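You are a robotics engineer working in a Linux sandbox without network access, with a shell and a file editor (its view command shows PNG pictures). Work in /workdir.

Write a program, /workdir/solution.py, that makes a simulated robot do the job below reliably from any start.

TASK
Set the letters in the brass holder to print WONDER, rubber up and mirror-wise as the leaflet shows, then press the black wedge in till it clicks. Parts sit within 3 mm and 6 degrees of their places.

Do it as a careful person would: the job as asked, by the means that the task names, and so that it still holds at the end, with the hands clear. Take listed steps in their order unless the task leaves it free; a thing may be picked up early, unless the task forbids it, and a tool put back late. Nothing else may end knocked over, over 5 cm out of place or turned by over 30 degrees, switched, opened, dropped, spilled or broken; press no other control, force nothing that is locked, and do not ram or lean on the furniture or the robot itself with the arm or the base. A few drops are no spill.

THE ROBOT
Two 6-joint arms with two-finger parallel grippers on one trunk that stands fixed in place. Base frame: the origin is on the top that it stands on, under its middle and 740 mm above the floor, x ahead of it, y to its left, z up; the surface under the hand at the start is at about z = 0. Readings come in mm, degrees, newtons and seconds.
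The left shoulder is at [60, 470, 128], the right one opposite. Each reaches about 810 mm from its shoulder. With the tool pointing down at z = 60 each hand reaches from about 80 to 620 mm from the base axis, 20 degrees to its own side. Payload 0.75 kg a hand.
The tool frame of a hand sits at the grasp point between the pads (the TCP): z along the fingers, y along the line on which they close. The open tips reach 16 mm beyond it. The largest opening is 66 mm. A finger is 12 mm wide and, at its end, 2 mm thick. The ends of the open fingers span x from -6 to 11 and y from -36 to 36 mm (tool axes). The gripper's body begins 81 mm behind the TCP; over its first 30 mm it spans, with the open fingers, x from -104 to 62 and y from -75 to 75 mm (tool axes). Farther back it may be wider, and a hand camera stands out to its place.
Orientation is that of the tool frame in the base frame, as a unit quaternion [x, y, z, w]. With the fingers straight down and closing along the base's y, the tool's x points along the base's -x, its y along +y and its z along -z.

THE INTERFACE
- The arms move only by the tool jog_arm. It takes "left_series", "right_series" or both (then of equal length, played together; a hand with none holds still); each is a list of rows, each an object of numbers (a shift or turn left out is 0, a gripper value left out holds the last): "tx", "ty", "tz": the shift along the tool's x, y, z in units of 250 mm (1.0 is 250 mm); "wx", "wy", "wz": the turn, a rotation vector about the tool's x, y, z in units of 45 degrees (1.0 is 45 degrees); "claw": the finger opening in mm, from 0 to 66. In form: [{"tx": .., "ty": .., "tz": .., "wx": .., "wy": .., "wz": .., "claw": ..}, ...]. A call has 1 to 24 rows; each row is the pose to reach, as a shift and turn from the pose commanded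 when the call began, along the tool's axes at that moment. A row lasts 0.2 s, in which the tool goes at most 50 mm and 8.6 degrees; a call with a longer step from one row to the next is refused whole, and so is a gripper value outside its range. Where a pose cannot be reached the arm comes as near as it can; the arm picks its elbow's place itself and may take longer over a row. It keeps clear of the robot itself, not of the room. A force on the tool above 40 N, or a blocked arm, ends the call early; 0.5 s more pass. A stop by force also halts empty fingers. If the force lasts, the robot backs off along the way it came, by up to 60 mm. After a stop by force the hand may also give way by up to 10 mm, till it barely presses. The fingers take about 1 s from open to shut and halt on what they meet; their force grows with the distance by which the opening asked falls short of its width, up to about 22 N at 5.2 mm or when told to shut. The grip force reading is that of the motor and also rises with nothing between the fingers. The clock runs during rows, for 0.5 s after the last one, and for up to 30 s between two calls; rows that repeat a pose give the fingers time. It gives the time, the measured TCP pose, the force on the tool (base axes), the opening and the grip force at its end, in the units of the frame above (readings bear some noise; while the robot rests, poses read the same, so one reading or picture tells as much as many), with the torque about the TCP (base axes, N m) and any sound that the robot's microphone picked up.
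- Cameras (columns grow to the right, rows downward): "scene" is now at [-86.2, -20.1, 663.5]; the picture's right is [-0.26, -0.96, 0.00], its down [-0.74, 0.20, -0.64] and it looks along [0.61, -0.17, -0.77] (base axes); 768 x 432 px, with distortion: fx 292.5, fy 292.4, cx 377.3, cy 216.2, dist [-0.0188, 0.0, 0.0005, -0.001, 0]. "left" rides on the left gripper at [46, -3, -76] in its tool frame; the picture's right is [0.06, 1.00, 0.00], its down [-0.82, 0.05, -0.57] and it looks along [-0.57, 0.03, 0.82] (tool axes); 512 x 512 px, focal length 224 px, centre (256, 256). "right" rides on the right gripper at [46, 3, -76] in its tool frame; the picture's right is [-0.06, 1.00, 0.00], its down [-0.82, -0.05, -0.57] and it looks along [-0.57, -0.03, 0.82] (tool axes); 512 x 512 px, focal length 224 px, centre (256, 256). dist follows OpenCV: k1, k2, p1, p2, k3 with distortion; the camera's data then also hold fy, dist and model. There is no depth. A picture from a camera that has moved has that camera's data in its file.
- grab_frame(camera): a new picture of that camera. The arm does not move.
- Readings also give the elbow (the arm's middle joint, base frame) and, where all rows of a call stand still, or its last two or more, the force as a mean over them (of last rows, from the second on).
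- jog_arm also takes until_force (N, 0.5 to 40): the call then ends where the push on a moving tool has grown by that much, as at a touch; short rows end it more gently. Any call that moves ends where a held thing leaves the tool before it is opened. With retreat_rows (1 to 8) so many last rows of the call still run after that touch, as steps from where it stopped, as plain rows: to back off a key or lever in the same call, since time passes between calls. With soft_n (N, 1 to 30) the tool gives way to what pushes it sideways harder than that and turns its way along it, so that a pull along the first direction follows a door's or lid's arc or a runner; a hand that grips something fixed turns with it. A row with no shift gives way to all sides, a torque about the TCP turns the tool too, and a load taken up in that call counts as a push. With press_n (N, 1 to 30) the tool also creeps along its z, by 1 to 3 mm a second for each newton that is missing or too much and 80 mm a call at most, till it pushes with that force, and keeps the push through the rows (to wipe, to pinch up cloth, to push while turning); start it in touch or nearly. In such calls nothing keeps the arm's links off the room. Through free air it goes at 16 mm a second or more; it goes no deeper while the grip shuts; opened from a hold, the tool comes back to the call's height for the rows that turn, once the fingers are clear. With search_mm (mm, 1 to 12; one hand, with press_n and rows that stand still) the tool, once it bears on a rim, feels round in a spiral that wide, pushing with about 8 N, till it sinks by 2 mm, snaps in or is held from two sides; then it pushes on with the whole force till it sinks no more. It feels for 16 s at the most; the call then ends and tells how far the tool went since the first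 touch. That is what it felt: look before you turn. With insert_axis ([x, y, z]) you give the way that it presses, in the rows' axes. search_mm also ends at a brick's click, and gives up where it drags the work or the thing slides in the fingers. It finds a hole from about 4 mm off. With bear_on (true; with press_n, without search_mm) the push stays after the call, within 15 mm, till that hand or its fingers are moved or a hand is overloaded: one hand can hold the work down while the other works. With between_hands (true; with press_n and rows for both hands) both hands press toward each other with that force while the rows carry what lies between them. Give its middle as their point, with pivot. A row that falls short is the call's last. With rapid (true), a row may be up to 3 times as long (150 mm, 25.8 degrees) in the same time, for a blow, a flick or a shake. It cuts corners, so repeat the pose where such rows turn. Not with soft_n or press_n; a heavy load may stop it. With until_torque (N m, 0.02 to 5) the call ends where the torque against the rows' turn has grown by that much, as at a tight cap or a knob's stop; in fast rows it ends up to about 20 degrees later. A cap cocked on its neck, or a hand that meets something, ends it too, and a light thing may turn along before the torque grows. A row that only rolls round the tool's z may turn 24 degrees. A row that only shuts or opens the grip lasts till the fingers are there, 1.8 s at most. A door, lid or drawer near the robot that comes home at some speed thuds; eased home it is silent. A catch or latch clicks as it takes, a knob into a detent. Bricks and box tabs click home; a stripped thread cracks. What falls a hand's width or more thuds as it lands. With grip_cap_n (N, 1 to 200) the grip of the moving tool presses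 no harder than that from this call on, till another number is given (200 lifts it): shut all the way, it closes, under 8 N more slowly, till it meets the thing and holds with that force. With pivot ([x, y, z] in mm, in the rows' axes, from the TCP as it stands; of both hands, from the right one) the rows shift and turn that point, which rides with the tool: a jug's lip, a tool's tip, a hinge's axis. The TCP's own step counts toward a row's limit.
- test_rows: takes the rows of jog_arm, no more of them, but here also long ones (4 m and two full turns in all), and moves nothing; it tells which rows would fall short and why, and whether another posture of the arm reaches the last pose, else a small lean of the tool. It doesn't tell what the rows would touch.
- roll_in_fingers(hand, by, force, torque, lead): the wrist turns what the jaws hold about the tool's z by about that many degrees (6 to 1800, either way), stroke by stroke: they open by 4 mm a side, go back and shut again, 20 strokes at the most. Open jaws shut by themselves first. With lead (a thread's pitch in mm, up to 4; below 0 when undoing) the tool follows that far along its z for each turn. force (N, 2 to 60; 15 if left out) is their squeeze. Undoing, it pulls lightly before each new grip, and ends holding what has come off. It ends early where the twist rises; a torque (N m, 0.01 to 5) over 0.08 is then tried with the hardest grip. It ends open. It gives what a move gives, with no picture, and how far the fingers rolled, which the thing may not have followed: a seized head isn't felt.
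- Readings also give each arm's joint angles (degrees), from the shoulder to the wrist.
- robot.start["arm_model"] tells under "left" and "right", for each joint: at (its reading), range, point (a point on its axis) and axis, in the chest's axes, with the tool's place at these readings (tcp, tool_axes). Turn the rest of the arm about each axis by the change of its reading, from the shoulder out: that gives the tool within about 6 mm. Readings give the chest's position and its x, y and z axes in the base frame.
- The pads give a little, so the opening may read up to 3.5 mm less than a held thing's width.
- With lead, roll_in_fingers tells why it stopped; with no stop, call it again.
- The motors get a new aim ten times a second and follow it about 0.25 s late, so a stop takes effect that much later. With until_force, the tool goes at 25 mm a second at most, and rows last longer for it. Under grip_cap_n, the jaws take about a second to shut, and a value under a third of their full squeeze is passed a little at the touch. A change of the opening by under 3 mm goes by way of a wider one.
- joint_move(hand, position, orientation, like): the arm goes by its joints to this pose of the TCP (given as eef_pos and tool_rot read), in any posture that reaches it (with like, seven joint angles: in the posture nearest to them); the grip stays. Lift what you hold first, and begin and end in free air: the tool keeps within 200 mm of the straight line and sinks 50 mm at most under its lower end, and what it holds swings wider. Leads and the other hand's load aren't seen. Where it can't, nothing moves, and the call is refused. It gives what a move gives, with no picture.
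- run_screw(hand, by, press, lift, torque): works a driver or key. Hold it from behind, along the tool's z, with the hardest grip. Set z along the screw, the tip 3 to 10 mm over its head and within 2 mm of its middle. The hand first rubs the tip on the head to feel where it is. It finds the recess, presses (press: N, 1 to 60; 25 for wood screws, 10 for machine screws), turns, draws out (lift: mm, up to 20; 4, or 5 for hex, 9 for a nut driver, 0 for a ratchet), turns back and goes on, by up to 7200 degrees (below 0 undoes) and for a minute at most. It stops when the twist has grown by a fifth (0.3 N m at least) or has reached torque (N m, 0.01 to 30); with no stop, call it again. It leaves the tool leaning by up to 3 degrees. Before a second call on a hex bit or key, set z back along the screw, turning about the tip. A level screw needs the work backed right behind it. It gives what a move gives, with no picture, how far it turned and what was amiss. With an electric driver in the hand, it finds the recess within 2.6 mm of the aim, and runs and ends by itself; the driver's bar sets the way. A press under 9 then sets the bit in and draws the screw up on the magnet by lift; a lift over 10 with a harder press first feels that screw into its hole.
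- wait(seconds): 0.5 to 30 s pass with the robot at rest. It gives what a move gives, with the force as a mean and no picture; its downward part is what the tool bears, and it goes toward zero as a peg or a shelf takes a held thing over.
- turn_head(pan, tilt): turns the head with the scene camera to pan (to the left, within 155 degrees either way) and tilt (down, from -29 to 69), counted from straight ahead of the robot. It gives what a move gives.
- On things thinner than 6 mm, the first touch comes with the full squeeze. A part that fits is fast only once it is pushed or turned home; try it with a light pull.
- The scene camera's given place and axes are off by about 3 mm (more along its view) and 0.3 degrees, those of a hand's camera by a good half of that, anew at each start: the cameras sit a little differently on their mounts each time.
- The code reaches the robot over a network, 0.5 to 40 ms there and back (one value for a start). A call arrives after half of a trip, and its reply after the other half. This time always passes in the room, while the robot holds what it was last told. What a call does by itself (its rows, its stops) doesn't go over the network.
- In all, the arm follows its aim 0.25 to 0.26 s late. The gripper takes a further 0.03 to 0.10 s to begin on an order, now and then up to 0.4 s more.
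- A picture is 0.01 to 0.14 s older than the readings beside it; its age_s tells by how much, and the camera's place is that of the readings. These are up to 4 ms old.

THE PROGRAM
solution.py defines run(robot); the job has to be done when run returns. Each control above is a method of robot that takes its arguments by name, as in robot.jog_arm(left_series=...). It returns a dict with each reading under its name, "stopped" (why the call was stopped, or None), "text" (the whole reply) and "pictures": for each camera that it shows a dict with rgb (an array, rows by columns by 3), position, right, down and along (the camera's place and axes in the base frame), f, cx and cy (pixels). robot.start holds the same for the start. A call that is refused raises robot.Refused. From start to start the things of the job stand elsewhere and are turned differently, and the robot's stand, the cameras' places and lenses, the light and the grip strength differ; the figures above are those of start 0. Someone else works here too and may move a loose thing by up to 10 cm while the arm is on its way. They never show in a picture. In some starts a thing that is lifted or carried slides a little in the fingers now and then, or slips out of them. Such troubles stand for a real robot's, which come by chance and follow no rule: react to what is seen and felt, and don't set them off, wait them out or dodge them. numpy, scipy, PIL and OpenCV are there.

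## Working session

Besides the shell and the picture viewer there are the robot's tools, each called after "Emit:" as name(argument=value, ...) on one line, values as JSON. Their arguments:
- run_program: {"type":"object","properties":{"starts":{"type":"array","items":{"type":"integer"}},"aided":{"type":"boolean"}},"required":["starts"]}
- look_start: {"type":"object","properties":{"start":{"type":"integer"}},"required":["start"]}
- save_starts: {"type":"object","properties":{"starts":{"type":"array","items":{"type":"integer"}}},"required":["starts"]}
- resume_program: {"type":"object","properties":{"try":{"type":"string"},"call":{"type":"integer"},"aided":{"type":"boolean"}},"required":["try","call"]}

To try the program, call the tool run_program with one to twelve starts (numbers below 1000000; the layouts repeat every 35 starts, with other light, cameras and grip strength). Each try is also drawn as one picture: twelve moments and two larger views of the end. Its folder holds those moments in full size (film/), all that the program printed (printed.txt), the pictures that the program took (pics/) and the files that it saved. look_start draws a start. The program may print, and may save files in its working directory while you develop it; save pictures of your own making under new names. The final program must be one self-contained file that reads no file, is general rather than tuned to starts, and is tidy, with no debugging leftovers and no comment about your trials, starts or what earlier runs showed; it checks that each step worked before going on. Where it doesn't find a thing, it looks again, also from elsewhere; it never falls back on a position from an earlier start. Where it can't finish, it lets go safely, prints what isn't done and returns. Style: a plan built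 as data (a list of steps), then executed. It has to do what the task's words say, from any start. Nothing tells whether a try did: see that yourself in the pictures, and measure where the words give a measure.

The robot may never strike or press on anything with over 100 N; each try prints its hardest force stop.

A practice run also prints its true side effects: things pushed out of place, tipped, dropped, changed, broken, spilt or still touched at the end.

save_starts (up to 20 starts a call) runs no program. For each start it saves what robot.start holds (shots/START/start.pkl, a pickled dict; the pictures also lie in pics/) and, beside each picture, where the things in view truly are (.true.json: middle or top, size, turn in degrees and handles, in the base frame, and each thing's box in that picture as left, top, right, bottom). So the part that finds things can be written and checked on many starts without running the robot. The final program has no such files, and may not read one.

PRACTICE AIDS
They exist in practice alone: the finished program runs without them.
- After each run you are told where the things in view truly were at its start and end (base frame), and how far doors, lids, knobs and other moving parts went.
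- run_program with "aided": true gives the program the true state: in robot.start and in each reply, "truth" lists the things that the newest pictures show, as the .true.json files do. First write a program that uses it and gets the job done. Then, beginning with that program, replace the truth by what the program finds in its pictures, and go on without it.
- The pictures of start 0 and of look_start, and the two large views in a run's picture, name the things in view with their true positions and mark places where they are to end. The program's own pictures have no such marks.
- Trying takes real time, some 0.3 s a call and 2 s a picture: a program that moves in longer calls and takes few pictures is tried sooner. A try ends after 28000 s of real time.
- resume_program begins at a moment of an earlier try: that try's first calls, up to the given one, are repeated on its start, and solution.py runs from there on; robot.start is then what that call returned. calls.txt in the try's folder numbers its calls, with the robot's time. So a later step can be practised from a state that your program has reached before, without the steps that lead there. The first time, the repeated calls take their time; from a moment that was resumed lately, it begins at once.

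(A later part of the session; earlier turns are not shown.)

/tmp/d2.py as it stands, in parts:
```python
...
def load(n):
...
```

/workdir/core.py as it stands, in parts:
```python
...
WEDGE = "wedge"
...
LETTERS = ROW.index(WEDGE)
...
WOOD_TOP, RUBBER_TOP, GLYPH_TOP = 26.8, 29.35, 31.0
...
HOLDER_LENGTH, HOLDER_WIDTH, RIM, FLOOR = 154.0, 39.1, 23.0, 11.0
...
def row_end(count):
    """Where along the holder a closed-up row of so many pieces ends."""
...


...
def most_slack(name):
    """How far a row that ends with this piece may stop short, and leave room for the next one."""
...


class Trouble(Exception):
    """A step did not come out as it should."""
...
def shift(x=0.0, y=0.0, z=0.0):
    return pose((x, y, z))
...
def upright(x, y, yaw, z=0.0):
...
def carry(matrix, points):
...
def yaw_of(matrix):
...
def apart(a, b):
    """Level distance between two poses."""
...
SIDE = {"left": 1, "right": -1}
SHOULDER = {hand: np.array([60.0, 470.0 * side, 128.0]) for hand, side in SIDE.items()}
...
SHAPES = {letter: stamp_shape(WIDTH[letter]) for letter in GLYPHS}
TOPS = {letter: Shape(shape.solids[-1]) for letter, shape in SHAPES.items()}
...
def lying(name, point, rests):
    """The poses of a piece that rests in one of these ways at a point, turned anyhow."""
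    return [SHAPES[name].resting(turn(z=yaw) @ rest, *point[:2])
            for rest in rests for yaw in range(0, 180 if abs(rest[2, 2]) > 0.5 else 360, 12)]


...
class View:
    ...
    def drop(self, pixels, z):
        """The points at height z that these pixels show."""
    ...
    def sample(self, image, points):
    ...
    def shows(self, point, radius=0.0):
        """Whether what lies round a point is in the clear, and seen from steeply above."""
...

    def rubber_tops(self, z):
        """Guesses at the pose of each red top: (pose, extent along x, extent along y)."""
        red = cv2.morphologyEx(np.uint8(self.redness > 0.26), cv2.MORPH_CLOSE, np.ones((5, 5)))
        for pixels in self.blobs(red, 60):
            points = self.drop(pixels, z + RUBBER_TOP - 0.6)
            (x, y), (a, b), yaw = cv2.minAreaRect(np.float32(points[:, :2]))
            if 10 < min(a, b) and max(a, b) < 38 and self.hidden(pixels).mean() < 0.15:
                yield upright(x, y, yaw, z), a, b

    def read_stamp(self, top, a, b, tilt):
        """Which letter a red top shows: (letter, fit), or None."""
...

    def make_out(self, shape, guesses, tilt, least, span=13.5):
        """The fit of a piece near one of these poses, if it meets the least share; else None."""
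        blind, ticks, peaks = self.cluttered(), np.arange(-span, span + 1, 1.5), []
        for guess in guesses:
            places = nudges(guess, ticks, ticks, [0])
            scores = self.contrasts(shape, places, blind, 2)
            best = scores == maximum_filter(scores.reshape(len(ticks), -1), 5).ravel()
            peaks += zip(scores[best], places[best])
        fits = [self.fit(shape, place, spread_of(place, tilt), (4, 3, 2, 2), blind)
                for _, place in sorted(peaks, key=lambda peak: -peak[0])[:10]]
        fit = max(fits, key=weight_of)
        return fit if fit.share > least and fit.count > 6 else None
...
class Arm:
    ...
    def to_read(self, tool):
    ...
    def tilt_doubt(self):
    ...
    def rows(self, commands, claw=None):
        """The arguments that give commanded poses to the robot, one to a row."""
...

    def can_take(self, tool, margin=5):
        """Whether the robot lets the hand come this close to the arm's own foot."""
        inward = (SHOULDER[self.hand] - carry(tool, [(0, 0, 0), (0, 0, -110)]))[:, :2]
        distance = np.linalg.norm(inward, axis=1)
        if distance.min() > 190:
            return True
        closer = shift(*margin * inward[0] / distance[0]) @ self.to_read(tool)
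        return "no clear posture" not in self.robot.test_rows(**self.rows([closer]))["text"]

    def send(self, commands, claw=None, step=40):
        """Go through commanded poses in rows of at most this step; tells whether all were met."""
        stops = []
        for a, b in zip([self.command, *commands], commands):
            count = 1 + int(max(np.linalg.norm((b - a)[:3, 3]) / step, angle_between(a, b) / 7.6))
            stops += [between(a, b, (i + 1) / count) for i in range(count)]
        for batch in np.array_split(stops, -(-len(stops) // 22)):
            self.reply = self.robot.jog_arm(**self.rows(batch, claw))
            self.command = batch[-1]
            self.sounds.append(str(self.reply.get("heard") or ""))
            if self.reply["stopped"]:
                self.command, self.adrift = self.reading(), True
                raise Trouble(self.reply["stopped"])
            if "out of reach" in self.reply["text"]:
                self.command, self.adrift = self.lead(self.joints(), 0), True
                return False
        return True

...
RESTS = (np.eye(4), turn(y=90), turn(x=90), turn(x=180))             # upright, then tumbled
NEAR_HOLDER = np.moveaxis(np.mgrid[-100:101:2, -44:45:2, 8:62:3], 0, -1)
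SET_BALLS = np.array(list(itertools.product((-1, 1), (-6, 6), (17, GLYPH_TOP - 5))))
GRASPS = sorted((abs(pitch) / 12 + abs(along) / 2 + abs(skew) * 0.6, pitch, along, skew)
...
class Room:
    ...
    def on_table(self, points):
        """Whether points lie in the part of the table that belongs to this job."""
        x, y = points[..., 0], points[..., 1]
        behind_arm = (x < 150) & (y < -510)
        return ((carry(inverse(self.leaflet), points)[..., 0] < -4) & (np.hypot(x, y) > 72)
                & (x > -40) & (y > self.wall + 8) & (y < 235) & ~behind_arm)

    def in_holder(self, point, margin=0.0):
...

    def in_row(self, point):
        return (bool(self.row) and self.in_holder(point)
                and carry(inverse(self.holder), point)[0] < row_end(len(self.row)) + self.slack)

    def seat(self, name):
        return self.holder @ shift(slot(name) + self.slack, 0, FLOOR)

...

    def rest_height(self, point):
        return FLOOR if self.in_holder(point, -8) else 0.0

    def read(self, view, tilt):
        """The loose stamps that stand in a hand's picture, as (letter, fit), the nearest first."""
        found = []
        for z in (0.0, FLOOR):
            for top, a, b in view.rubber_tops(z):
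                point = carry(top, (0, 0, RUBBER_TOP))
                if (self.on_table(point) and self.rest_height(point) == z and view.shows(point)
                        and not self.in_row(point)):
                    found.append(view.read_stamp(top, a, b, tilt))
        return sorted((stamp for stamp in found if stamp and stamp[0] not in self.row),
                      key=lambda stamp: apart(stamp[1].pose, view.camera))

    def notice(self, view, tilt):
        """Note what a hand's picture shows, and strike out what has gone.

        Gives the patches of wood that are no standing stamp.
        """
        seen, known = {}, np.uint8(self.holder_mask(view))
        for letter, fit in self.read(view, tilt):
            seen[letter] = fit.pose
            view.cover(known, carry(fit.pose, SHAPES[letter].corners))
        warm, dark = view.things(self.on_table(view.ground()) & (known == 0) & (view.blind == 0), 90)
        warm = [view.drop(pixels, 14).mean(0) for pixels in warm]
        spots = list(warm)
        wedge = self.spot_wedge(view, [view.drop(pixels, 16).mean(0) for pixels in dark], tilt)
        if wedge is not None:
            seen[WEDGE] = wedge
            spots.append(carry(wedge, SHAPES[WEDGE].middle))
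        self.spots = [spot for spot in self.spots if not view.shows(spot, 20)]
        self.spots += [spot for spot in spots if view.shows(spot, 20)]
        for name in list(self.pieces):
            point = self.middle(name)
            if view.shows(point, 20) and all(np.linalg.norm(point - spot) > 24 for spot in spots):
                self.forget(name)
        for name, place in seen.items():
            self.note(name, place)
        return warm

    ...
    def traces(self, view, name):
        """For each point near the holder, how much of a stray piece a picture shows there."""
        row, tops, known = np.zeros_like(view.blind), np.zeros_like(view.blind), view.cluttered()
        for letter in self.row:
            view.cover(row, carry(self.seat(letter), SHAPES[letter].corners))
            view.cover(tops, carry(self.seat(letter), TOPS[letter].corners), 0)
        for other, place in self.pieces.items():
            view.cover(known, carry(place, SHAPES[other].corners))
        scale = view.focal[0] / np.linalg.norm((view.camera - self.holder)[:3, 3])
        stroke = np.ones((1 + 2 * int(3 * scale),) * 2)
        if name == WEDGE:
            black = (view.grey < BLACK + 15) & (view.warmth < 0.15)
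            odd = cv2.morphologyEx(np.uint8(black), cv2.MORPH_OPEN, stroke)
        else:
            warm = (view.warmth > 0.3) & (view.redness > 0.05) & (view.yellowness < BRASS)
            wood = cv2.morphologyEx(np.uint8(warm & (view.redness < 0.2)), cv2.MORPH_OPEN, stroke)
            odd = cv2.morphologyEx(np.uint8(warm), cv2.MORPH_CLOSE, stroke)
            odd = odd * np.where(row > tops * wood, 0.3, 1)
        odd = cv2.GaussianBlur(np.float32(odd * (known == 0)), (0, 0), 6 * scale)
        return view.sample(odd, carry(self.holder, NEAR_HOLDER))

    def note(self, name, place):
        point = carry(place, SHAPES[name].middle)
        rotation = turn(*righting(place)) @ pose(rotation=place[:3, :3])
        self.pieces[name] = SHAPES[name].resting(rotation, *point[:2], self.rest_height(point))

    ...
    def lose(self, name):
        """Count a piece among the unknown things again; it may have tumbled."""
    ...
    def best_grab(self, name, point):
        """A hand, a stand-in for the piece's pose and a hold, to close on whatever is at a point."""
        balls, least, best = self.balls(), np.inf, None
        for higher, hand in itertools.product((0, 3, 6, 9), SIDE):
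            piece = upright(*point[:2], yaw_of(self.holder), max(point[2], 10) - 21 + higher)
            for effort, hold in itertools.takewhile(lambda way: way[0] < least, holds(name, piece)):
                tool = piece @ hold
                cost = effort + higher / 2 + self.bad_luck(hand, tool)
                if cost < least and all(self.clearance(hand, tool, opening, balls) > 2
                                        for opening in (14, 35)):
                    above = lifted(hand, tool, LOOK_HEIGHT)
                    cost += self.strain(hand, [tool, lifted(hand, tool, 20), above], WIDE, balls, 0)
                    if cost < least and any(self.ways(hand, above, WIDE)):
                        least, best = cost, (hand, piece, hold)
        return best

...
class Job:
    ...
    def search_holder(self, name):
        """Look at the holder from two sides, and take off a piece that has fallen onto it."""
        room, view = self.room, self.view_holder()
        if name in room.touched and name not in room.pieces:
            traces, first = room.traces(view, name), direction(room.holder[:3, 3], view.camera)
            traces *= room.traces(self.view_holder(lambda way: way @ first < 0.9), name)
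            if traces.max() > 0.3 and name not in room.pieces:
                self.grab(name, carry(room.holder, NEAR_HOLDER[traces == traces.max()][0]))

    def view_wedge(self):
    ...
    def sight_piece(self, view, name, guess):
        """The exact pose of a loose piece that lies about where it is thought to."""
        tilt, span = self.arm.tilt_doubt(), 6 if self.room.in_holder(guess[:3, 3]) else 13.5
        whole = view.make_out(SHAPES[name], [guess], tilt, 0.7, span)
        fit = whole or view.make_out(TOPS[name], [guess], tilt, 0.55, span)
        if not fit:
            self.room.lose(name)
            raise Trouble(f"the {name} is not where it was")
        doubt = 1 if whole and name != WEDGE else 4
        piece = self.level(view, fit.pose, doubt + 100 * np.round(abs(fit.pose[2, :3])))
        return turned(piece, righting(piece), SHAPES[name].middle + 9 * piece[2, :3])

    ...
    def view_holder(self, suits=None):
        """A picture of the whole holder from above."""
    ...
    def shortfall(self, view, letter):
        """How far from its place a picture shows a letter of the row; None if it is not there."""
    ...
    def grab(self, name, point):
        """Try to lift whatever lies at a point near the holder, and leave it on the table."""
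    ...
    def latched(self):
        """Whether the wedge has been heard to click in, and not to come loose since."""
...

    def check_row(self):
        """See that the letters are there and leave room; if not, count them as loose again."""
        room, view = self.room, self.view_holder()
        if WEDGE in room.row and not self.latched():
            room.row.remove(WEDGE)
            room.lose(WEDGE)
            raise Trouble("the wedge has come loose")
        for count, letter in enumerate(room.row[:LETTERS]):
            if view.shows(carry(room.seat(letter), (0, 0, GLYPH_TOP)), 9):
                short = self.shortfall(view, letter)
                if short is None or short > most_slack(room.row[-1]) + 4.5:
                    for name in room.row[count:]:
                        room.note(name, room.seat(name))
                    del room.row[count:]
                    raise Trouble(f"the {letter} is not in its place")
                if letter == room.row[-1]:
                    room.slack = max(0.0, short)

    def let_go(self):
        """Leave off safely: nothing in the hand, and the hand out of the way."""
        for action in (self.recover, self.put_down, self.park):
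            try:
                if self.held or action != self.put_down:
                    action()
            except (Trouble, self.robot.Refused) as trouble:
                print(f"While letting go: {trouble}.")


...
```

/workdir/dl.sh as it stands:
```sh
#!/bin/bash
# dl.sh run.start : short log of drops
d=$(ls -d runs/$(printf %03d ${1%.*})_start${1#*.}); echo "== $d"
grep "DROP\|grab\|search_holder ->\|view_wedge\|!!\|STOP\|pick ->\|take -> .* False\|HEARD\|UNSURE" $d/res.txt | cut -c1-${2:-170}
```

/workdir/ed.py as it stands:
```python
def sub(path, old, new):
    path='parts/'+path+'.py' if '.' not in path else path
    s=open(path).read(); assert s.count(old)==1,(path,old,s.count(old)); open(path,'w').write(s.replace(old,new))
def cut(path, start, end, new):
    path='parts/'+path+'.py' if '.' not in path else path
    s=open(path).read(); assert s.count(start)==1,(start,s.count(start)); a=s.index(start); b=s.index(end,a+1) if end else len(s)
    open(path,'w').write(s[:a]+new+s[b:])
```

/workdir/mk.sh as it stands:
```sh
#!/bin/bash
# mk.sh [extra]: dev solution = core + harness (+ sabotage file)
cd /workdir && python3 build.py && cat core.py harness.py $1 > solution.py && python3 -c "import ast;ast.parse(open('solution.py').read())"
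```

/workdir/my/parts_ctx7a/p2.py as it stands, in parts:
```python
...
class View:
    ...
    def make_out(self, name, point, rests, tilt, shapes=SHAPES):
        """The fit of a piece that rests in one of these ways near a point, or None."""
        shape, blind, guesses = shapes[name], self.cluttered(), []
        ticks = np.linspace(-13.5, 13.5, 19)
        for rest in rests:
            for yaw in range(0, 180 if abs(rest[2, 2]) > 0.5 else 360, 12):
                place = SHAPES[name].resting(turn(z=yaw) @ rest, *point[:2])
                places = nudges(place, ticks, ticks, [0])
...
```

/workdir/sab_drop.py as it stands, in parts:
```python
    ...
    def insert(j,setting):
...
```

```bash
cd /workdir && ./dl.sh 31.8; ./dl.sh 31.14; ./dl.sh 31.10; ./dl.sh 31.3 | grep -v "pick ->"
```

```text
== runs/031_start8
 19    26  pick -> R right w 20.8 direct 1 hold [ 2.4  0.2 33.5] pitch 1
 50    77  pick -> E right w 20.8 direct 1 hold [ 2.5  0.2 32.6] pitch 1
 74   116  pick -> D right w 20.8 direct 1 hold [-2.3 -0.2 32.9] pitch 0
101   163  pick -> N right w 20.8 direct 1 hold [ 3.2  0.2 32.7] pitch -0
127   202  pick -> O right w 20.8 direct 1 hold [-1.2 -0.2 33.3] pitch -0
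132   212  DROP O -5 8
150   251   !! pick the O is not where it was
158   267   !! pick the O is no longer there
174   301   !! pick the O is no longer there
197   339   !! pick the fingers do not get round the O
205   355   !! pick the O is not where it was
216   376   search_holder -> TRUE in holder [15.8 80.6 11. ] tilt 90
230   407   !! pick the O is no longer there
243   433   !! pick the O is no longer there
264   469   !! pick the fingers do not get round the O
276   488   !! pick the fingers do not get round the O
288   507   !! pick the fingers do not get round the O
303   530   !! pick the fingers do not get round the O
== runs/031_start14
 18    21  pick -> R right w 20.9 direct 1 hold [-4.3  0.2 32.6] pitch 0
 49    72  pick -> E right w 20.9 direct 1 hold [-3.  -0.  31.9] pitch -1
 54    85  DROP E -42 -4
 69   113    grab E at [-28.   6.  14.] TRUE in holder [-25.9   4.5  26. ] tilt 53
 69   113   search_holder -> TRUE in holder [-25.9   4.5  26. ] tilt 53
153   224   !! pick the E is nowhere to be seen
175   264    grab E at [-26.   6.  23.] TRUE in holder [-25.9   4.5  26. ] tilt 53
186   287        HOLD UNSURE {}
192   297   search_holder -> TRUE in holder [ 46.7 266.2  56. ] tilt 7
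209   322  pick -> E right w 20.8 direct 1 hold [-4.1 -0.  31.8] pitch -0
235   360  pick -> D right w 20.8 direct 1 hold [ 6.5  0.  31.4] pitch 12
239   367  DROP D -46 7
251   387   !! pick the D is not where it was
265   413   search_holder -> TRUE in holder [-63.8  71.1  16. ] tilt 180
286   454  pick -> D right w 20.8 direct 0 hold [10.6  0.   0. ] pitch -146
305   484  pick -> D right w 20.8 direct 0 hold [10.9 -0.1 23.8] pitch -55
315   502  pick -> None right w 34.8 direct 1 hold None
324   516  pick -> D right w 20.8 direct 1 hold [-2.8 -0.1 33.1] pitch -0
351   560  pick -> N right w 20.8 direct 1 hold [-2.  -0.  32.1] pitch 0
356   572  DROP N -15 -7
377   608    grab N at [ 6.  0. 26.] TRUE in holder [ 7.   0.9 25. ] tilt 90
387   630     STOP stopped in row 3 (right hand): the held thing left the tool; the commanded pose is now the measured one
387   630     !! grab stopped in row 3 (right hand): the held thing left the tool; the commanded pose is now the measured one
387   630    !! search_holder stopped in row 3 (right hand): the held thing left the tool; the commanded pose is now the measured one
387   630   !! pick stopped in row 3 (right hand): the held thing left the tool; the commanded pose is now the measured one
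410   668    grab N at [ 8.  0. 23.] TRUE in holder [ 7.   0.9 25. ] tilt 90
421   690        HOLD UNSURE {}
431   703   search_holder -> TRUE in holder [ 45.7 268.2  62. ] tilt 90
457   754  pick -> N right w 20.8 direct 0 hold [-10.5  -0.1  23.9] pitch -55
475   787  pick -> N right w 20.8 direct 1 hold [-2.6 -0.1 32.3] pitch -0
502   829  pick -> O right w 20.8 direct 1 hold [-2.2 -0.1 31.5] pitch -0
507   840  DROP O 31 2
573   880  pick -> O right w 20.4 direct 0 hold [-0.4 12.7 25.7] pitch -56
590   907  pick -> O right w 20.8 direct 1 hold [-4.4 -0.  32.2] pitch 0
616   945  pick -> W right w 20.8 direct 1 hold [-3.  -0.1 33.1] pitch -0
643   985  pick -> wedge right w 20.8 direct 1 hold [ 5.7 -0.1 31.7] pitch 12
648   994  DROP wedge 55 7
656  1006   view_wedge -> lean 90 [ 344.4 -139.2    7. ] [-71.9  67.5  71.9] [[344.0, -125.0, 7.0], 90, -78.0]
664  1017  pick -> wedge right w 20.9 direct 0 hold [-10.7   0.1  23.7] pitch -56
674  1033   view_wedge -> lean 0 [ 284.2 -116.1    0. ] [-0.  -0.  91.7] [[285.0, -116.0, 14.0], 0, -87.0]
683  1048  pick -> wedge right w 20.8 direct 1 hold [-4.8  0.  32.8] pitch 12
693  1063   HEARD snap [0.1, -0.3, 8.7] [0.1, -0.2, -0.7]
== runs/031_start10
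 23    27  pick -> R right w 20.8 direct 1 hold [-3.5 -0.4 32.9] pitch 0
 56    72  pick -> E right w 20.8 direct 1 hold [ 0.7  0.2 34.4] pitch -12
 60    78  DROP E -22 -4
 78   109    grab E at [-32.   2.  17.] TRUE in holder [-28.8   3.8  30. ] tilt 43
 78   109   search_holder -> TRUE in holder [-28.8   3.8  30. ] tilt 43
154   214   !! pick the E is nowhere to be seen
169   245    grab E at [-30.   4.  23.] TRUE in holder [-28.8   3.8  30. ] tilt 43
186   273   search_holder -> TRUE in holder [-110.5  213.6   73. ] tilt 4
199   296  pick -> E right w 20.8 direct 1 hold [ 0.6  0.4 33.2] pitch -12
227   339  pick -> D right w 20.8 direct 1 hold [ 1.1  0.2 34.5] pitch -12
252   380  pick -> N right w 20.8 direct 1 hold [ 5.   0.4 31.8] pitch 12
278   416  pick -> O right w 20.8 direct 1 hold [ 6.1  0.7 30.8] pitch 12
282   424  DROP O -13 7
305   469  pick -> O right w 29.7 direct 0 hold [ 4.3 16.6 15.1] pitch -51
327   498  pick -> O right w 20.8 direct 0 hold [-0.3 15.5 19.9] pitch 54
337   515  pick -> None right w 35.0 direct 1 hold None
347   534  pick -> O right w 20.8 direct 1 hold [-5.6 -0.3 31.9] pitch 12
376   575  pick -> W right w 20.8 direct 1 hold [ 7.8  0.4 38.5] pitch 18
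381   587  DROP W 36 -6
399   621    grab W at [52. -0. 20.] TRUE in holder [43.3  0.5 27. ] tilt 0
399   621   search_holder -> TRUE in holder [43.3  0.5 27. ] tilt 0
439   667   !! pick the W is no longer there
456   700    grab W at [52. -0. 20.] TRUE in holder [43.3  0.5 27. ] tilt 0
456   700   search_holder -> TRUE in holder [43.3  0.5 27. ] tilt 0
496   748   !! pick the W is no longer there
513   779    grab W at [52. -0. 20.] TRUE in holder [43.3  0.5 27. ] tilt 0
513   779   search_holder -> TRUE in holder [43.3  0.5 27. ] tilt 0
553   825   !! pick the W is no longer there
570   859    grab W at [44.  2. 35.] TRUE in holder [43.3  0.5 27. ] tilt 0
591   900   search_holder -> TRUE in holder [-140.6  226.    64. ] tilt 2
606   924  pick -> W right w 20.8 direct 1 hold [-0.8 -0.2 33.7] pitch -11
632   965  pick -> wedge right w 20.8 direct 1 hold [ 6.8 -0.  32. ] pitch 12
636   973  DROP wedge 55 4
653   984   view_wedge -> lean 90 [ 178.1 -391.8   11. ] [ 80.5 -47.7 -47.7] [[164.0, -395.0, 11.0], 90, -60.0]
734   998  pick -> wedge right w 12.9 direct 0 hold [-0.2 14.   5.7] pitch 114
748  1018   view_wedge -> lean 90 [303.  -80.8  11. ] [ 80.3 -48.3 -48.3] [[289.0, -86.0, 11.0], 90, -61.0]
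758  1034  pick -> wedge right w 12.9 direct 0 hold [ 0.1 11.9 22.4] pitch -58
769  1056   view_wedge -> lean 0 [289.3 -91.6   0. ] [ 0.   0.  87.7] [[284.0, -91.0, 14.0], 0, 89.0]
777  1068  pick -> wedge right w 20.8 direct 1 hold [-6.8  0.  32.1] pitch 12
788  1083   HEARD snap [-1.0, -2.9, 16.1] [-0.3, 0.7, 0.8]
== runs/031_start3
 21    28   STOP stopped in row 8 (right hand): the held thing left the tool; the commanded pose is now the measured one
 21    28   !! pick stopped in row 8 (right hand): the held thing left the tool; the commanded pose is now the measured one
 42    60  DROP R -21 -4
 57    88   search_holder -> TRUE in holder [ 22.2 166.4  11. ] tilt 90
206   296  DROP E -56 -5
300   446  DROP N 19 5
313   469    grab N at [ -4. -44.  17.] TRUE in holder [ -8.  -48.4  10. ] tilt 90
313   469   search_holder -> TRUE in holder [ -8.  -48.4  10. ] tilt 90
404   613  DROP O -15 5
417   636    grab O at [-16.  14.  56.] TRUE in holder [-19.1   3.5  58. ] tilt 0
437   664   search_holder -> TRUE in holder [-123.6   68.7   76. ] tilt 1
509   765  DROP wedge 38 6
517   778   view_wedge -> lean 90 [ 281.1 -270.9    7. ] [-116.3   20.8  116.3] [[267.0, -263.0, 7.0], 90, -177.0]
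541   810   view_wedge -> lean 0 [320.8 -88.5   0. ] [  0.    0.  159.4] [[323.0, -92.0, 14.0], 0, 158.0]
567   847   HEARD snap [-0.1, -2.4, 6.2] [-0.7, 0.0, -0.4]
```

```bash
cd /workdir && grep "survey ->" runs/031_start3/res.txt | sed 's/survey.* H / /' | head -8; grep "sight_holder ->" runs/031_start3/res.txt | head -4 | cut -c1-100;  grep -v "  fit " runs/031_start10/res.txt | sed -n '/^399 /,/^441 /p' | cut -c1-170 | tail -8; grep -v "  fit " runs/031_start8/res.txt | sed -n '/^132 /,/^205 /p' | cut -c1-190; python3 pic.py 31.8:148,150,158,174,191,193 31.10:399,437,439
```

```text
  6     4   [ 268.2 -249.4    0. ] [ 0.   0.  69.5]
 26    35   [ 264.  -254.4   -0.8] [  -0.     0.  -107.9]
 46    66   [ 207.5 -175.3    0. ] [  -0.    -0.  -114.1]
 53    79    [ 207.5 -175.3    0. ] [  -0.    -0.  -114.1]
 60    95    [ 205.2 -176.2    1.6] [  -0.    0. -111.]
 62    96    [ 205.2 -176.2    1.6] [  -0.    0. -111.]
210   302   [ 204.7 -177.    -0.9] [  -0.     0.  -111.5]
304   452   [ 205.6 -172.2   -0.9] [  -0.    -0.  -111.7]
  8     8  sight_holder -> [ 264.  -254.4   -0.8] [ 0.   0.  72.1] 
 55    83    sight_holder -> [ 205.6 -182.    -1.7] [  -0.    0. -111.] 
 57    88    sight_holder -> [ 205.2 -176.2    1.6] [  -0.    0. -111.] 
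175   249   sight_holder -> piece [-56.3  -7.6  59.5] [0.  0.  0.3] TRUE R dxyz [-56.3  -7.4  60. ] 
784  1078     push piece [-0.4  4.3 21.3] [   0.1    8.6 -179.7] F [ 0.7 -1.   9.5] w 20.8
785  1080     push piece [ 1.1 -0.3 20.8] [ -0.3  -6.6 179.7] F [ 0.3  0.1 -0.2] w 20.8
786  1081     push piece [ 1.3 -0.2 18.6] [ -0.2  -0.4 179.8] F [-0.7 -1.   0.1] w 20.8
787  1082     push piece [-0.2  0.6 12. ] [  -0.2    0.6 -179.8] F [0.  1.3 2.6] w 20.8
788  1083   HEARD snap [-1.0, -2.9, 16.1] [-0.3, 0.7, 0.8]
788  1083     push piece [ 0.6  0.9 10.7] [  -0.2    1.4 -179.8] F [ 1.9 -2.4 16.1] w 20.8
794  1092  sight_holder -> [ 201.7 -297.7   -3.2] [ -0.    0.  -57.8] 
794  1092  check_row -> slack 0.0 TRUE wedge dxyz [-0.2  0.2 11. ] yaw 1 tilt 0
132   212  DROP O -5 8
132   212  recover 
137   220  survey -> wedge(452,27,166) S(337,-462,91) A(274,-74,-90) W(490,-287,16) strangers [(420, 171), (419, 220), (71, 22)] H [132.3 -28.   -3. ] [-0.  -0.  67.1]
137   220  pick O
140   227   study -> wedge(452,27,166) S(337,-462,91) A(274,-74,-90) W(490,-287,16) strangers [(420, 171), (419, 220), (79, 14)] off [-0.  -0.5 -0.5  0.3 -0.6  0.1]
145   240   study -> wedge(441,25,163) S(337,-462,91) A(274,-74,-90) W(490,-287,16) strangers [(79, 14)] off [0. 0. 0. 0. 0. 0.]
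150   251   study -> wedge(441,25,163) S(337,-462,91) A(274,-74,-90) W(490,-287,16) O(50,20,-29,L90) strangers [] off [-0.  -0.5 -0.5  0.3 -0.6  0.1]
150   251   !! pick the O is not where it was
150   251  recover 
150   251  pick O
152   253   study -> wedge(441,25,163) S(337,-462,91) A(274,-74,-90) W(490,-287,16) strangers [(76, 15)] off [-0.  -0.5 -0.5  0.3 -0.6  0.1]
158   267   study -> wedge(441,25,163) S(337,-462,91) A(274,-74,-90) W(490,-287,16) strangers [] off [0. 0. 0. 0. 0. 0.]
158   267   !! pick the O is no longer there
158   267  recover 
162   275  survey -> wedge(441,25,163) S(337,-462,91) A(274,-74,-90) W(490,-287,16) strangers [(419, 171), (419, 220), (71, 22)] H [132.3 -28.   -3. ] [-0.  -0.  67.1]
162   275  pick O
165   281   study -> wedge(441,25,163) S(337,-462,91) A(274,-74,-90) W(490,-287,16) strangers [(419, 171), (419, 220), (65, 33), (98, -11)] off [0. 0. 0. 0. 0. 0.]
167   284   study -> wedge(441,25,163) S(337,-462,91) A(274,-74,-90) W(490,-287,16) strangers [(419, 171), (419, 220), (65, 33), (101, -9)] off [0. 0. 0. 0. 0. 0.]
169   289   study -> wedge(441,25,163) S(337,-462,91) A(274,-74,-90) W(490,-287,16) strangers [(65, 33), (101, -9)] off [0. 0. 0. 0. 0. 0.]
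174   301   study -> wedge(441,25,163) S(337,-462,91) A(274,-74,-90) W(490,-287,16) strangers [(101, -9), (74, 18)] off [-0.  -0.5 -0.5  0.3 -0.6  0.1]
174   301   !! pick the O is no longer there
174   301  recover 
178   309  survey -> wedge(441,25,163) S(337,-462,91) A(274,-74,-90) W(490,-287,16) strangers [(101, -9), (420, 171), (419, 220), (71, 22)] H [132.3 -28.   -3. ] [-0.  -0.  67.1]
178   309  pick O
181   315   sight_holder -> [132.1 -28.5  -3.2] [-0.  -0.  67.1] 
183   317   study -> wedge(441,25,163) S(337,-462,91) W(490,-287,16) A(274,-74,-90) strangers [(420, 171), (419, 220), (74, 17)] off [-0.  -0.5 -0.5  0.3 -0.5  0.1]
188   329   study -> wedge(441,25,-16) S(337,-462,91) W(490,-287,16) A(274,-74,-90) strangers [(74, 17)] off [0. 0. 0. 0. 0. 0.]
190   333   study -> wedge(441,25,-16) S(337,-462,91) W(490,-287,16) A(274,-74,-90) O(49,21,77,L90) strangers [] off [0. 0. 0. 0. 0. 0.]
190   333   sight_piece -> [47.4 35.7  9.3] [75.7 58.2 58.2] true [60. 23.  0.] [ 0.  0. 76.]
191   335   SHORT ["left hand out of reach, approached as far as the arm can: row 5 (row 5: the arm would meet the robot's body; short by 12.0 mm and 1.0 degrees)"]
192   336   SHORT ["left hand out of reach, approached as far as the arm can: row 1 (row 1: the arm would meet the robot's body; short by 10.0 mm and 0.0 degrees)"]
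192   336     settle left 13.8 of 2.5 after 2
193   336   sight_piece -> [50.4 32.4 13.7] [76.5 56.6 56.6] true [60. 23.  0.] [ 0.  0. 76.]
194   337   SHORT ["left hand out of reach, approached as far as the arm can: row 1 (row 1: the arm would meet the robot's body; short by 10.0 mm and 0.0 degrees)"]
195   338   SHORT ["left hand out of reach, approached as far as the arm can: row 1 (row 1: the arm would meet the robot's body; short by 10.0 mm and 0.0 degrees)"]
196   338   SHORT ["left hand out of reach, approached as far as the arm can: row 1 (row 1: the arm would meet the robot's body; short by 10.0 mm and 0.0 degrees)"]
197   339   SHORT ["left hand out of reach, approached as far as the arm can: row 1 (row 1: the arm would meet the robot's body; short by 10.0 mm and 0.0 degrees)"]
197   339     settle left 35.4 of 1.3 after 4
197   339   !! pick the fingers do not get round the O
197   339  recover 
198   341  pick O
205   355   study -> wedge(441,25,-16) S(337,-462,91) W(490,-287,16) A(274,-74,-90) O(49,21,77,L90) strangers [] off [-0.  -0.5 -0.5  0.3 -0.5  0.1]
```

View /workdir/my/m1.png

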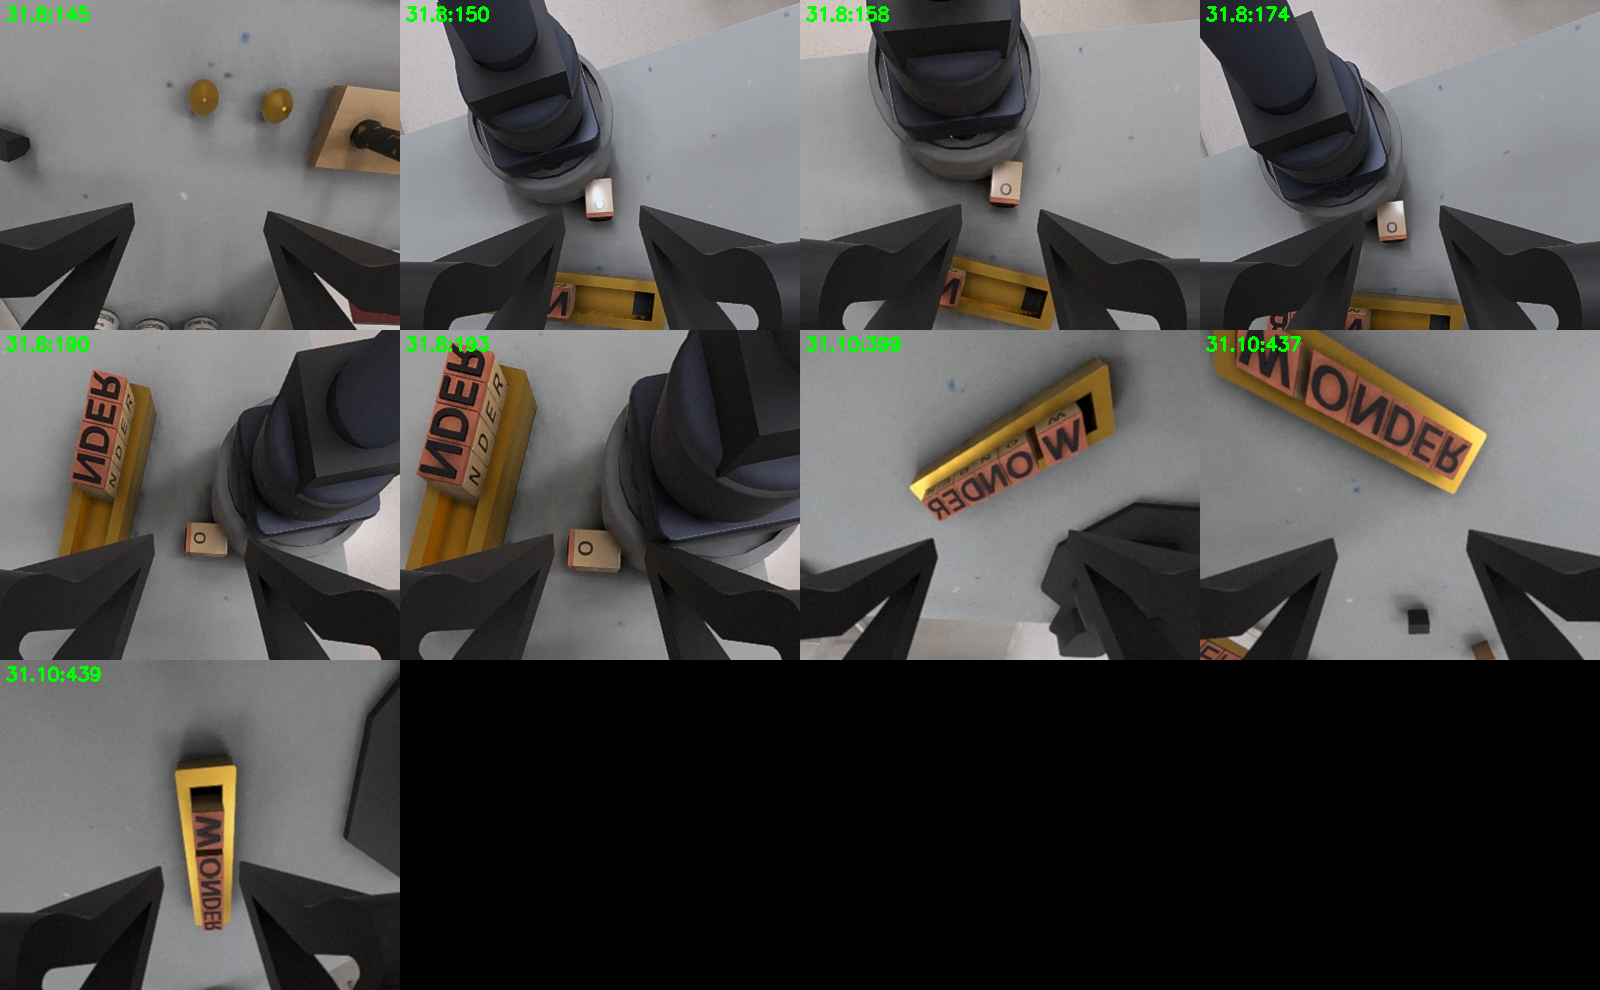

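```bash
cd /workdir && grep -v "  fit " runs/031_start3/res.txt | sed -n '/^ 26 /,/^ 46 /p' | cut -c1-150; cat runs/0{1[5-9],2*,3*}_start*/printed.txt | grep "^Trying\|^While" | sed 's/.*: the/the/; s/the [A-Z] /the X /; s/the [A-Z]\./the X./' | cut -c1-70 | sort | uniq -c | sort -rn; grep -l "not in its place" runs/*/printed.txt; python3 - <<'E'
import pickle,glob,re,collections
c=collections.Counter()
for d in sorted(glob.glob('runs/02[5-9]*')+glob.glob('runs/03*')):
    try: st,log=pickle.load(open(d+'/log.pkl','rb'))
    except Exception as e: continue
    for n,name,k,o in log:
        if name=='test_rows': c[re.sub(r'-?[\d.]+','#',o['text'])[:330]]+=1
for k,v in c.most_common(12): print(v,k)
E
```

```text
 26    35  survey -> O(293,-126,58) S(345,-409,91) wedge(367,-243,51) E(408,-153,0) D(380,-71,127) W(427,-65,176) N(464,-216,144) strangers [(375, -44
 26    35  pick R
 28    37   study -> O(293,-126,58) wedge(367,-243,51) E(408,-153,0) D(380,-71,127) W(427,-65,176) N(464,-216,144) R(372,-455,110) S(336,-413,93) stra
 30    41   study -> O(293,-126,58) wedge(367,-243,51) E(408,-153,0) D(380,-71,127) W(427,-65,176) N(464,-216,144) S(335,-409,93) R(371,-451,110) stra
 30    41   sight_piece -> [ 371.3 -451.4   -1.4] [ -0.   -0.  110.3] true [ 372. -453.    0.] [  0.   0. 107.]
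 32    43   sight_piece -> [ 371.  -450.5   -2.4] [ -0.   -0.  110.4] true [ 372. -453.    0.] [  0.   0. 107.]
 36    49   take -> R True w 20.7
 37    49     SLID [-1.7 -0.3  1. ] [-0.2  0.  -0.3] {}
 37    49  pick -> R right w 20.7 direct 1 hold [ 5.1  0.1 33. ] pitch 0
 42    60  DROP R -21 -4
 42    60  recover 
 46    66  survey -> O(293,-126,58) wedge(367,-243,51) E(408,-153,0) D(380,-71,127) W(427,-65,176) N(464,-216,144) S(335,-409,93) strangers [(271, -15
     45 the X is not where it was.
     33 the X has left the fingers.
     30 the holder is not where it was.
     29 the wedge is no longer there.
     27 the held thing left the tool; the commanded pose is now the measured o
     20 the wedge is nowhere to be seen.
     18 there is no room to put the X down.
     18 the fingers do not get round the X.
     15 the X is no longer there.
     14 Trying to press the wedge in till it clicks: no hand gets at the wedge
     13 the wedge does not click.
     12 the X does not go down into the channel.
     11 the X is nowhere to be seen.
     10 the wedge does not sit right in the fingers.
      8 the X does not sit right in the fingers.
      7 the wedge has left the fingers.
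      6 the wedge does not go down into the channel.
      6 the X cannot be brought to the holder.
      5 the wedge cannot be brought to the holder.
      4 the wedge is not where it was.
      4 the X does not enter the channel.
      3 the force on the tool passed its limit at 46 N (the readings are from 
      2 the wedge's place does not show in the holder.
      2 the fingers do not close on the X.
      2 the X does not go down.
      2 Trying to press the wedge in till it clicks: something is in the way o
      1 the force on the tool passed its limit at 60 N (the readings are from 
      1 the force on the tool passed its limit at 56 N (the readings are from 
      1 the force on the tool passed its limit at 52 N (the readings are from 
      1 the force on the tool passed its limit at 45 N (the readings are from 
      1 the force on the tool passed its limit at 41 N (the readings are from 
      1 the force on the tool passed its limit at 40 N (the readings are from 
      1 the X is not in its place.
      1 Trying to set the R: no hand gets at the X.
runs/012_start4/printed.txt
runs/017_start6/printed.txt
2933 every row is in reach
1862 right hand would fall short: row # (row #: the arm would meet the robot's body; short by # mm and # degrees; no clear posture reaches the last pose from here)
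420 right hand would fall short: row # (row #: the arm would meet the robot's body; short by # mm and # degrees; no clear posture reaches the last pose from here; it does with the tool turned by [#, #, #] degrees about the base axes)
126 right hand would fall short: row # (row #: joint # at its end (# is at the shoulder); short by # mm and # degrees; no clear posture reaches the last pose from here)
86 right hand would fall short: row # (row #: joint # at its end (# is at the shoulder); short by # mm and # degrees; another posture of the arm reaches the last pose)
65 right hand would fall short: row # (row #: the arm would meet the robot's body; short by # mm and # degrees; another posture of the arm reaches the last pose)
41 right hand would fall short: row # (row #: joint # at its end (# is at the shoulder); short by # mm and # degrees; no clear posture reaches the last pose from here; it does with the tool turned by [#, #, #] degrees about the base axes)
```

```bash
cd /workdir && cat > /tmp/e.py <<'E'
import sys; sys.path.insert(0,'/workdir')
from ed import *
cut('p4','NEAR_HOLDER =','SET_BALLS','''NEAR_HOLDER = np.array([(x, y, z) for x in range(-104, 105, 2) for y in range(-50, 51, 2)
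                        for z in ((30, 51) if abs(x) < 80 and abs(y) < 22 else (10,))])
''')
cut('p4','    def in_row(','    def seat(','')
cut('p4','    def rest_height(','    def notice(','''    def read(self, view, tilt):
        """The loose stamps that stand in a hand's picture, as (letter, fit), the nearest first."""
        found = []
        for top, a, b in view.rubber_tops():
            point = carry(top, (0, 0, RUBBER_TOP))
            if self.on_table(point) and not self.in_holder(point) and view.shows(point):
                found.append(view.read_stamp(top, a, b, tilt))
        return sorted((stamp for stamp in found if stamp and stamp[0] not in self.row),
                      key=lambda stamp: apart(stamp[1].pose, view.camera))

''')
sub('p2','def rubber_tops(self, z):','def rubber_tops(self):')
sub('p2','self.drop(pixels, z + RUBBER_TOP - 0.6)','self.drop(pixels, RUBBER_TOP - 0.6)')
sub('p2','yield upright(x, y, yaw, z), a, b','yield upright(x, y, yaw), a, b')
sub('p4','*point[:2], self.rest_height(point))','*point[:2])')
sub('p4','''        return view.sample(odd, carry(self.holder, NEAR_HOLDER))
''','''        x, _, z = NEAR_HOLDER.T
        borne = (z < FLOOR + GLYPH_TOP) | (x < row_end(len(self.row)) + self.slack + 6)
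        return borne * view.sample(odd, carry(self.holder, NEAR_HOLDER))
''')
sub('p4','''in itertools.product((0, 3, 6, 9), SIDE):
            piece = upright(*point[:2], yaw_of(self.holder), max(point[2], 10) - 21 + higher)''','''in itertools.product((0, 3), SIDE):
            piece = upright(*point[:2], yaw_of(self.holder), point[2] - 20 + higher)''')
sub('p4','np.hypot(x, y) > 72','np.hypot(x, y) > 56')
sub('p5','''        tilt, span = self.arm.tilt_doubt(), 6 if self.room.in_holder(guess[:3, 3]) else 13.5
        whole = view.make_out(SHAPES[name], [guess], tilt, 0.7, span)
        fit = whole or view.make_out(TOPS[name], [guess], tilt, 0.55, span)
''','''        whole = view.make_out(SHAPES[name], [guess], self.arm.tilt_doubt(), 0.7)
        fit = whole or view.make_out(TOPS[name], [guess], self.arm.tilt_doubt(), 0.55)
''')
sub('p2','''    def make_out(self, shape, guesses, tilt, least, span=13.5):''','''    def make_out(self, shape, guesses, tilt, least):''')
sub('p2','np.arange(-span, span + 1, 1.5)','np.linspace(-13.5, 13.5, 19)')
cut('p5','    def check_row(self):','    def let_go(','''    def check_row(self):
        """See that the pieces are there and leave room; if not, the last one is to be set again."""
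        room, view = self.room, self.view_holder()
        if WEDGE in room.row and not self.latched():
            room.lose(room.row.pop())
            raise Trouble("the wedge has come loose")
        for letter in room.row[:LETTERS]:
            if view.shows(carry(room.seat(letter), (0, 0, GLYPH_TOP)), 9):
                short = self.shortfall(view, letter)
                if short is None or short > most_slack(room.row[-1]) + 4.5:
                    room.lose(room.row.pop())
                    raise Trouble(f"the {letter} is not in its place")
                if letter == room.row[-1]:
                    room.slack = max(0.0, short)

''')
cut('p3','    def can_take(','    def send(','''    def can_take(self, tool, margin=5):
        """Whether the robot lets the hand come this close to the arm's own foot or to the trunk."""
        for foot, radius in ((SHOULDER[self.hand], 190), (np.zeros(3), 90)):
            inward = (foot - carry(tool, [(0, 0, 0), (0, 0, -110)]))[:, :2]
            distance = np.linalg.norm(inward, axis=1)
            if distance.min() < radius:
                closer = shift(*margin * inward[0] / distance[0]) @ self.to_read(tool)
                return "no clear posture" not in self.robot.test_rows(**self.rows([closer]))["text"]
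        return True

''')
E
python3 /tmp/e.py && ./mk.sh sab_drop.py && grep -n "in_row\|rest_height" parts/* harness.py; python3 s4.py 31.14 31.10 31.3 2>&1 | awk '{print}' | head -60
```

```text
31.14 N 66 69 cos 0.92 max 0.99 [-26   6  30] true [-25.9   4.5  26. ]
31.14 N 66 175 cos 0.93 max 0.99 [-26   6  30] true [-25.9   4.5  26. ]
31.14 N 66 265 cos 0.92 max 0.20 [-34   6  30] true [-25.9   4.5  26. ]
31.14 N 66 377 cos 0.92 max 0.30 [-26   2  30] true [-25.9   4.5  26. ]
31.14 N 66 410 cos 0.92 max 0.30 [-26   2  30] true [-25.9   4.5  26. ]
31.14 N 69 172 cos 0.91 max 0.98 [-26   6  30] true [-25.9   4.5  26. ]
31.14 N 69 262 cos 0.92 max 0.19 [-34   4  30] true [-25.9   4.5  26. ]
31.14 N 69 374 cos 0.91 max 0.29 [-26   2  30] true [-25.9   4.5  26. ]
31.14 N 69 407 cos 0.92 max 0.29 [-26   2  30] true [-25.9   4.5  26. ]
31.14 N 172 175 cos 0.92 max 0.99 [-26   6  30] true [-25.9   4.5  26. ]
31.14 N 172 265 cos 0.91 max 0.20 [-34   6  30] true [-25.9   4.5  26. ]
31.14 N 172 377 cos 0.92 max 0.29 [-26   2  30] true [-25.9   4.5  26. ]
31.14 N 172 410 cos 0.92 max 0.29 [-26   2  30] true [-25.9   4.5  26. ]
31.14 N 175 262 cos 0.92 max 0.18 [-34   2  30] true [-25.9   4.5  26. ]
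31.14 N 175 374 cos 0.92 max 0.29 [-26   2  30] true [-25.9   4.5  26. ]
31.14 N 175 407 cos 0.92 max 0.29 [-26   2  30] true [-25.9   4.5  26. ]
31.14 N 262 265 cos 0.92 max 0.11 [62  8 30] true [-63.8  71.1  16. ]
31.14 N 262 377 cos 0.92 max 0.12 [60  6 30] true [-63.8  71.1  16. ]
31.14 N 262 410 cos 0.92 max 0.14 [60  6 30] true [-63.8  71.1  16. ]
31.14 N 265 374 cos 0.91 max 0.11 [62  6 30] true [-63.8  71.1  16. ]
31.14 N 265 407 cos 0.92 max 0.10 [62  6 30] true [-63.8  71.1  16. ]
31.14 N 374 377 cos 0.92 max 1.00 [ 6  0 30] true [ 7.   0.9 25. ]
31.14 N 374 410 cos 0.92 max 1.00 [ 6  2 30] true [ 7.   0.9 25. ]
31.14 N 377 407 cos 0.92 max 1.00 [ 6  0 30] true [ 7.   0.9 25. ]
31.14 N 407 410 cos 0.92 max 1.00 [ 8  2 30] true [ 7.   0.9 25. ]
31.10 W 75 78 cos 0.90 max 0.94 [-28   4  30] true [-28.8   3.8  30. ]
31.10 W 75 169 cos 0.90 max 0.94 [-28   4  30] true [-28.8   3.8  30. ]
31.10 W 75 399 cos 0.90 max 0.29 [-30   0  30] true [-28.8   3.8  30. ]
31.10 W 75 456 cos 0.90 max 0.29 [-30   0  30] true [-28.8   3.8  30. ]
31.10 W 75 513 cos 0.90 max 0.29 [-30   0  30] true [-28.8   3.8  30. ]
31.10 W 75 570 cos 0.90 max 0.29 [-30   0  30] true [-28.8   3.8  30. ]
31.10 W 78 166 cos 0.89 max 0.93 [-28   4  30] true [-28.8   3.8  30. ]
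31.10 W 78 396 cos 0.90 max 0.31 [56 -4 30] true [-28.8   3.8  30. ]
31.10 W 78 453 cos 0.89 max 0.39 [-28  14  30] true [-28.8   3.8  30. ]
31.10 W 78 510 cos 0.89 max 0.39 [-28  14  30] true [-28.8   3.8  30. ]
31.10 W 78 567 cos 0.89 max 0.40 [-28  14  30] true [-28.8   3.8  30. ]
31.10 W 166 169 cos 0.89 max 0.93 [-28   4  30] true [-28.8   3.8  30. ]
31.10 W 166 399 cos 0.89 max 0.29 [-30   0  30] true [-28.8   3.8  30. ]
31.10 W 166 456 cos 0.89 max 0.29 [-30   0  30] true [-28.8   3.8  30. ]
31.10 W 166 513 cos 0.89 max 0.29 [-30   0  30] true [-28.8   3.8  30. ]
31.10 W 166 570 cos 0.89 max 0.29 [-30   0  30] true [-28.8   3.8  30. ]
31.10 W 169 396 cos 0.90 max 0.29 [-28   2  30] true [-28.8   3.8  30. ]
31.10 W 169 453 cos 0.89 max 0.38 [-28  14  30] true [-28.8   3.8  30. ]
31.10 W 169 510 cos 0.89 max 0.39 [-28  14  30] true [-28.8   3.8  30. ]
31.10 W 169 567 cos 0.89 max 0.40 [-28  14  30] true [-28.8   3.8  30. ]
31.10 W 396 399 cos 0.90 max 0.97 [50  4 30] true [43.3  0.5 27. ]
31.10 W 396 456 cos 0.89 max 0.97 [52  2 30] true [43.3  0.5 27. ]
31.10 W 396 513 cos 0.89 max 0.97 [50  4 30] true [43.3  0.5 27. ]
31.10 W 396 570 cos 0.90 max 1.00 [46  0 30] true [43.3  0.5 27. ]
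31.10 W 399 453 cos 0.90 max 0.97 [50  4 30] true [43.3  0.5 27. ]
31.10 W 399 510 cos 0.89 max 0.97 [50  4 30] true [43.3  0.5 27. ]
31.10 W 399 567 cos 0.89 max 0.97 [50  4 30] true [43.3  0.5 27. ]
31.10 W 453 456 cos 0.89 max 0.97 [50  4 30] true [43.3  0.5 27. ]
31.10 W 453 513 cos 0.89 max 0.97 [50  4 30] true [43.3  0.5 27. ]
31.10 W 453 570 cos 0.89 max 1.00 [46  0 30] true [43.3  0.5 27. ]
31.10 W 456 510 cos 0.89 max 0.97 [50  4 30] true [43.3  0.5 27. ]
31.10 W 456 567 cos 0.89 max 0.97 [50  4 30] true [43.3  0.5 27. ]
31.10 W 510 513 cos 0.89 max 0.97 [50  4 30] true [43.3  0.5 27. ]
31.10 W 510 570 cos 0.89 max 1.00 [46  0 30] true [43.3  0.5 27. ]
31.10 W 513 567 cos 0.89 max 0.97 [50  4 30] true [43.3  0.5 27. ]
```

```bash
cd /workdir && cat > /tmp/e.py <<'E'
import sys; sys.path.insert(0,'/workdir')
from ed import *
sub('p5','''                self.grab(name, carry(room.holder, NEAR_HOLDER[traces == traces.max()][0]))
''','''                level = NEAR_HOLDER[:, 2] == NEAR_HOLDER[np.argmax(traces), 2]
                point = NEAR_HOLDER[level & (traces > 0.7 * traces.max())].mean(0)
                self.grab(name, carry(room.holder, point))
''')
E
python3 /tmp/e.py && ./mk.sh sab_drop.py
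```

```text
(no output)
```

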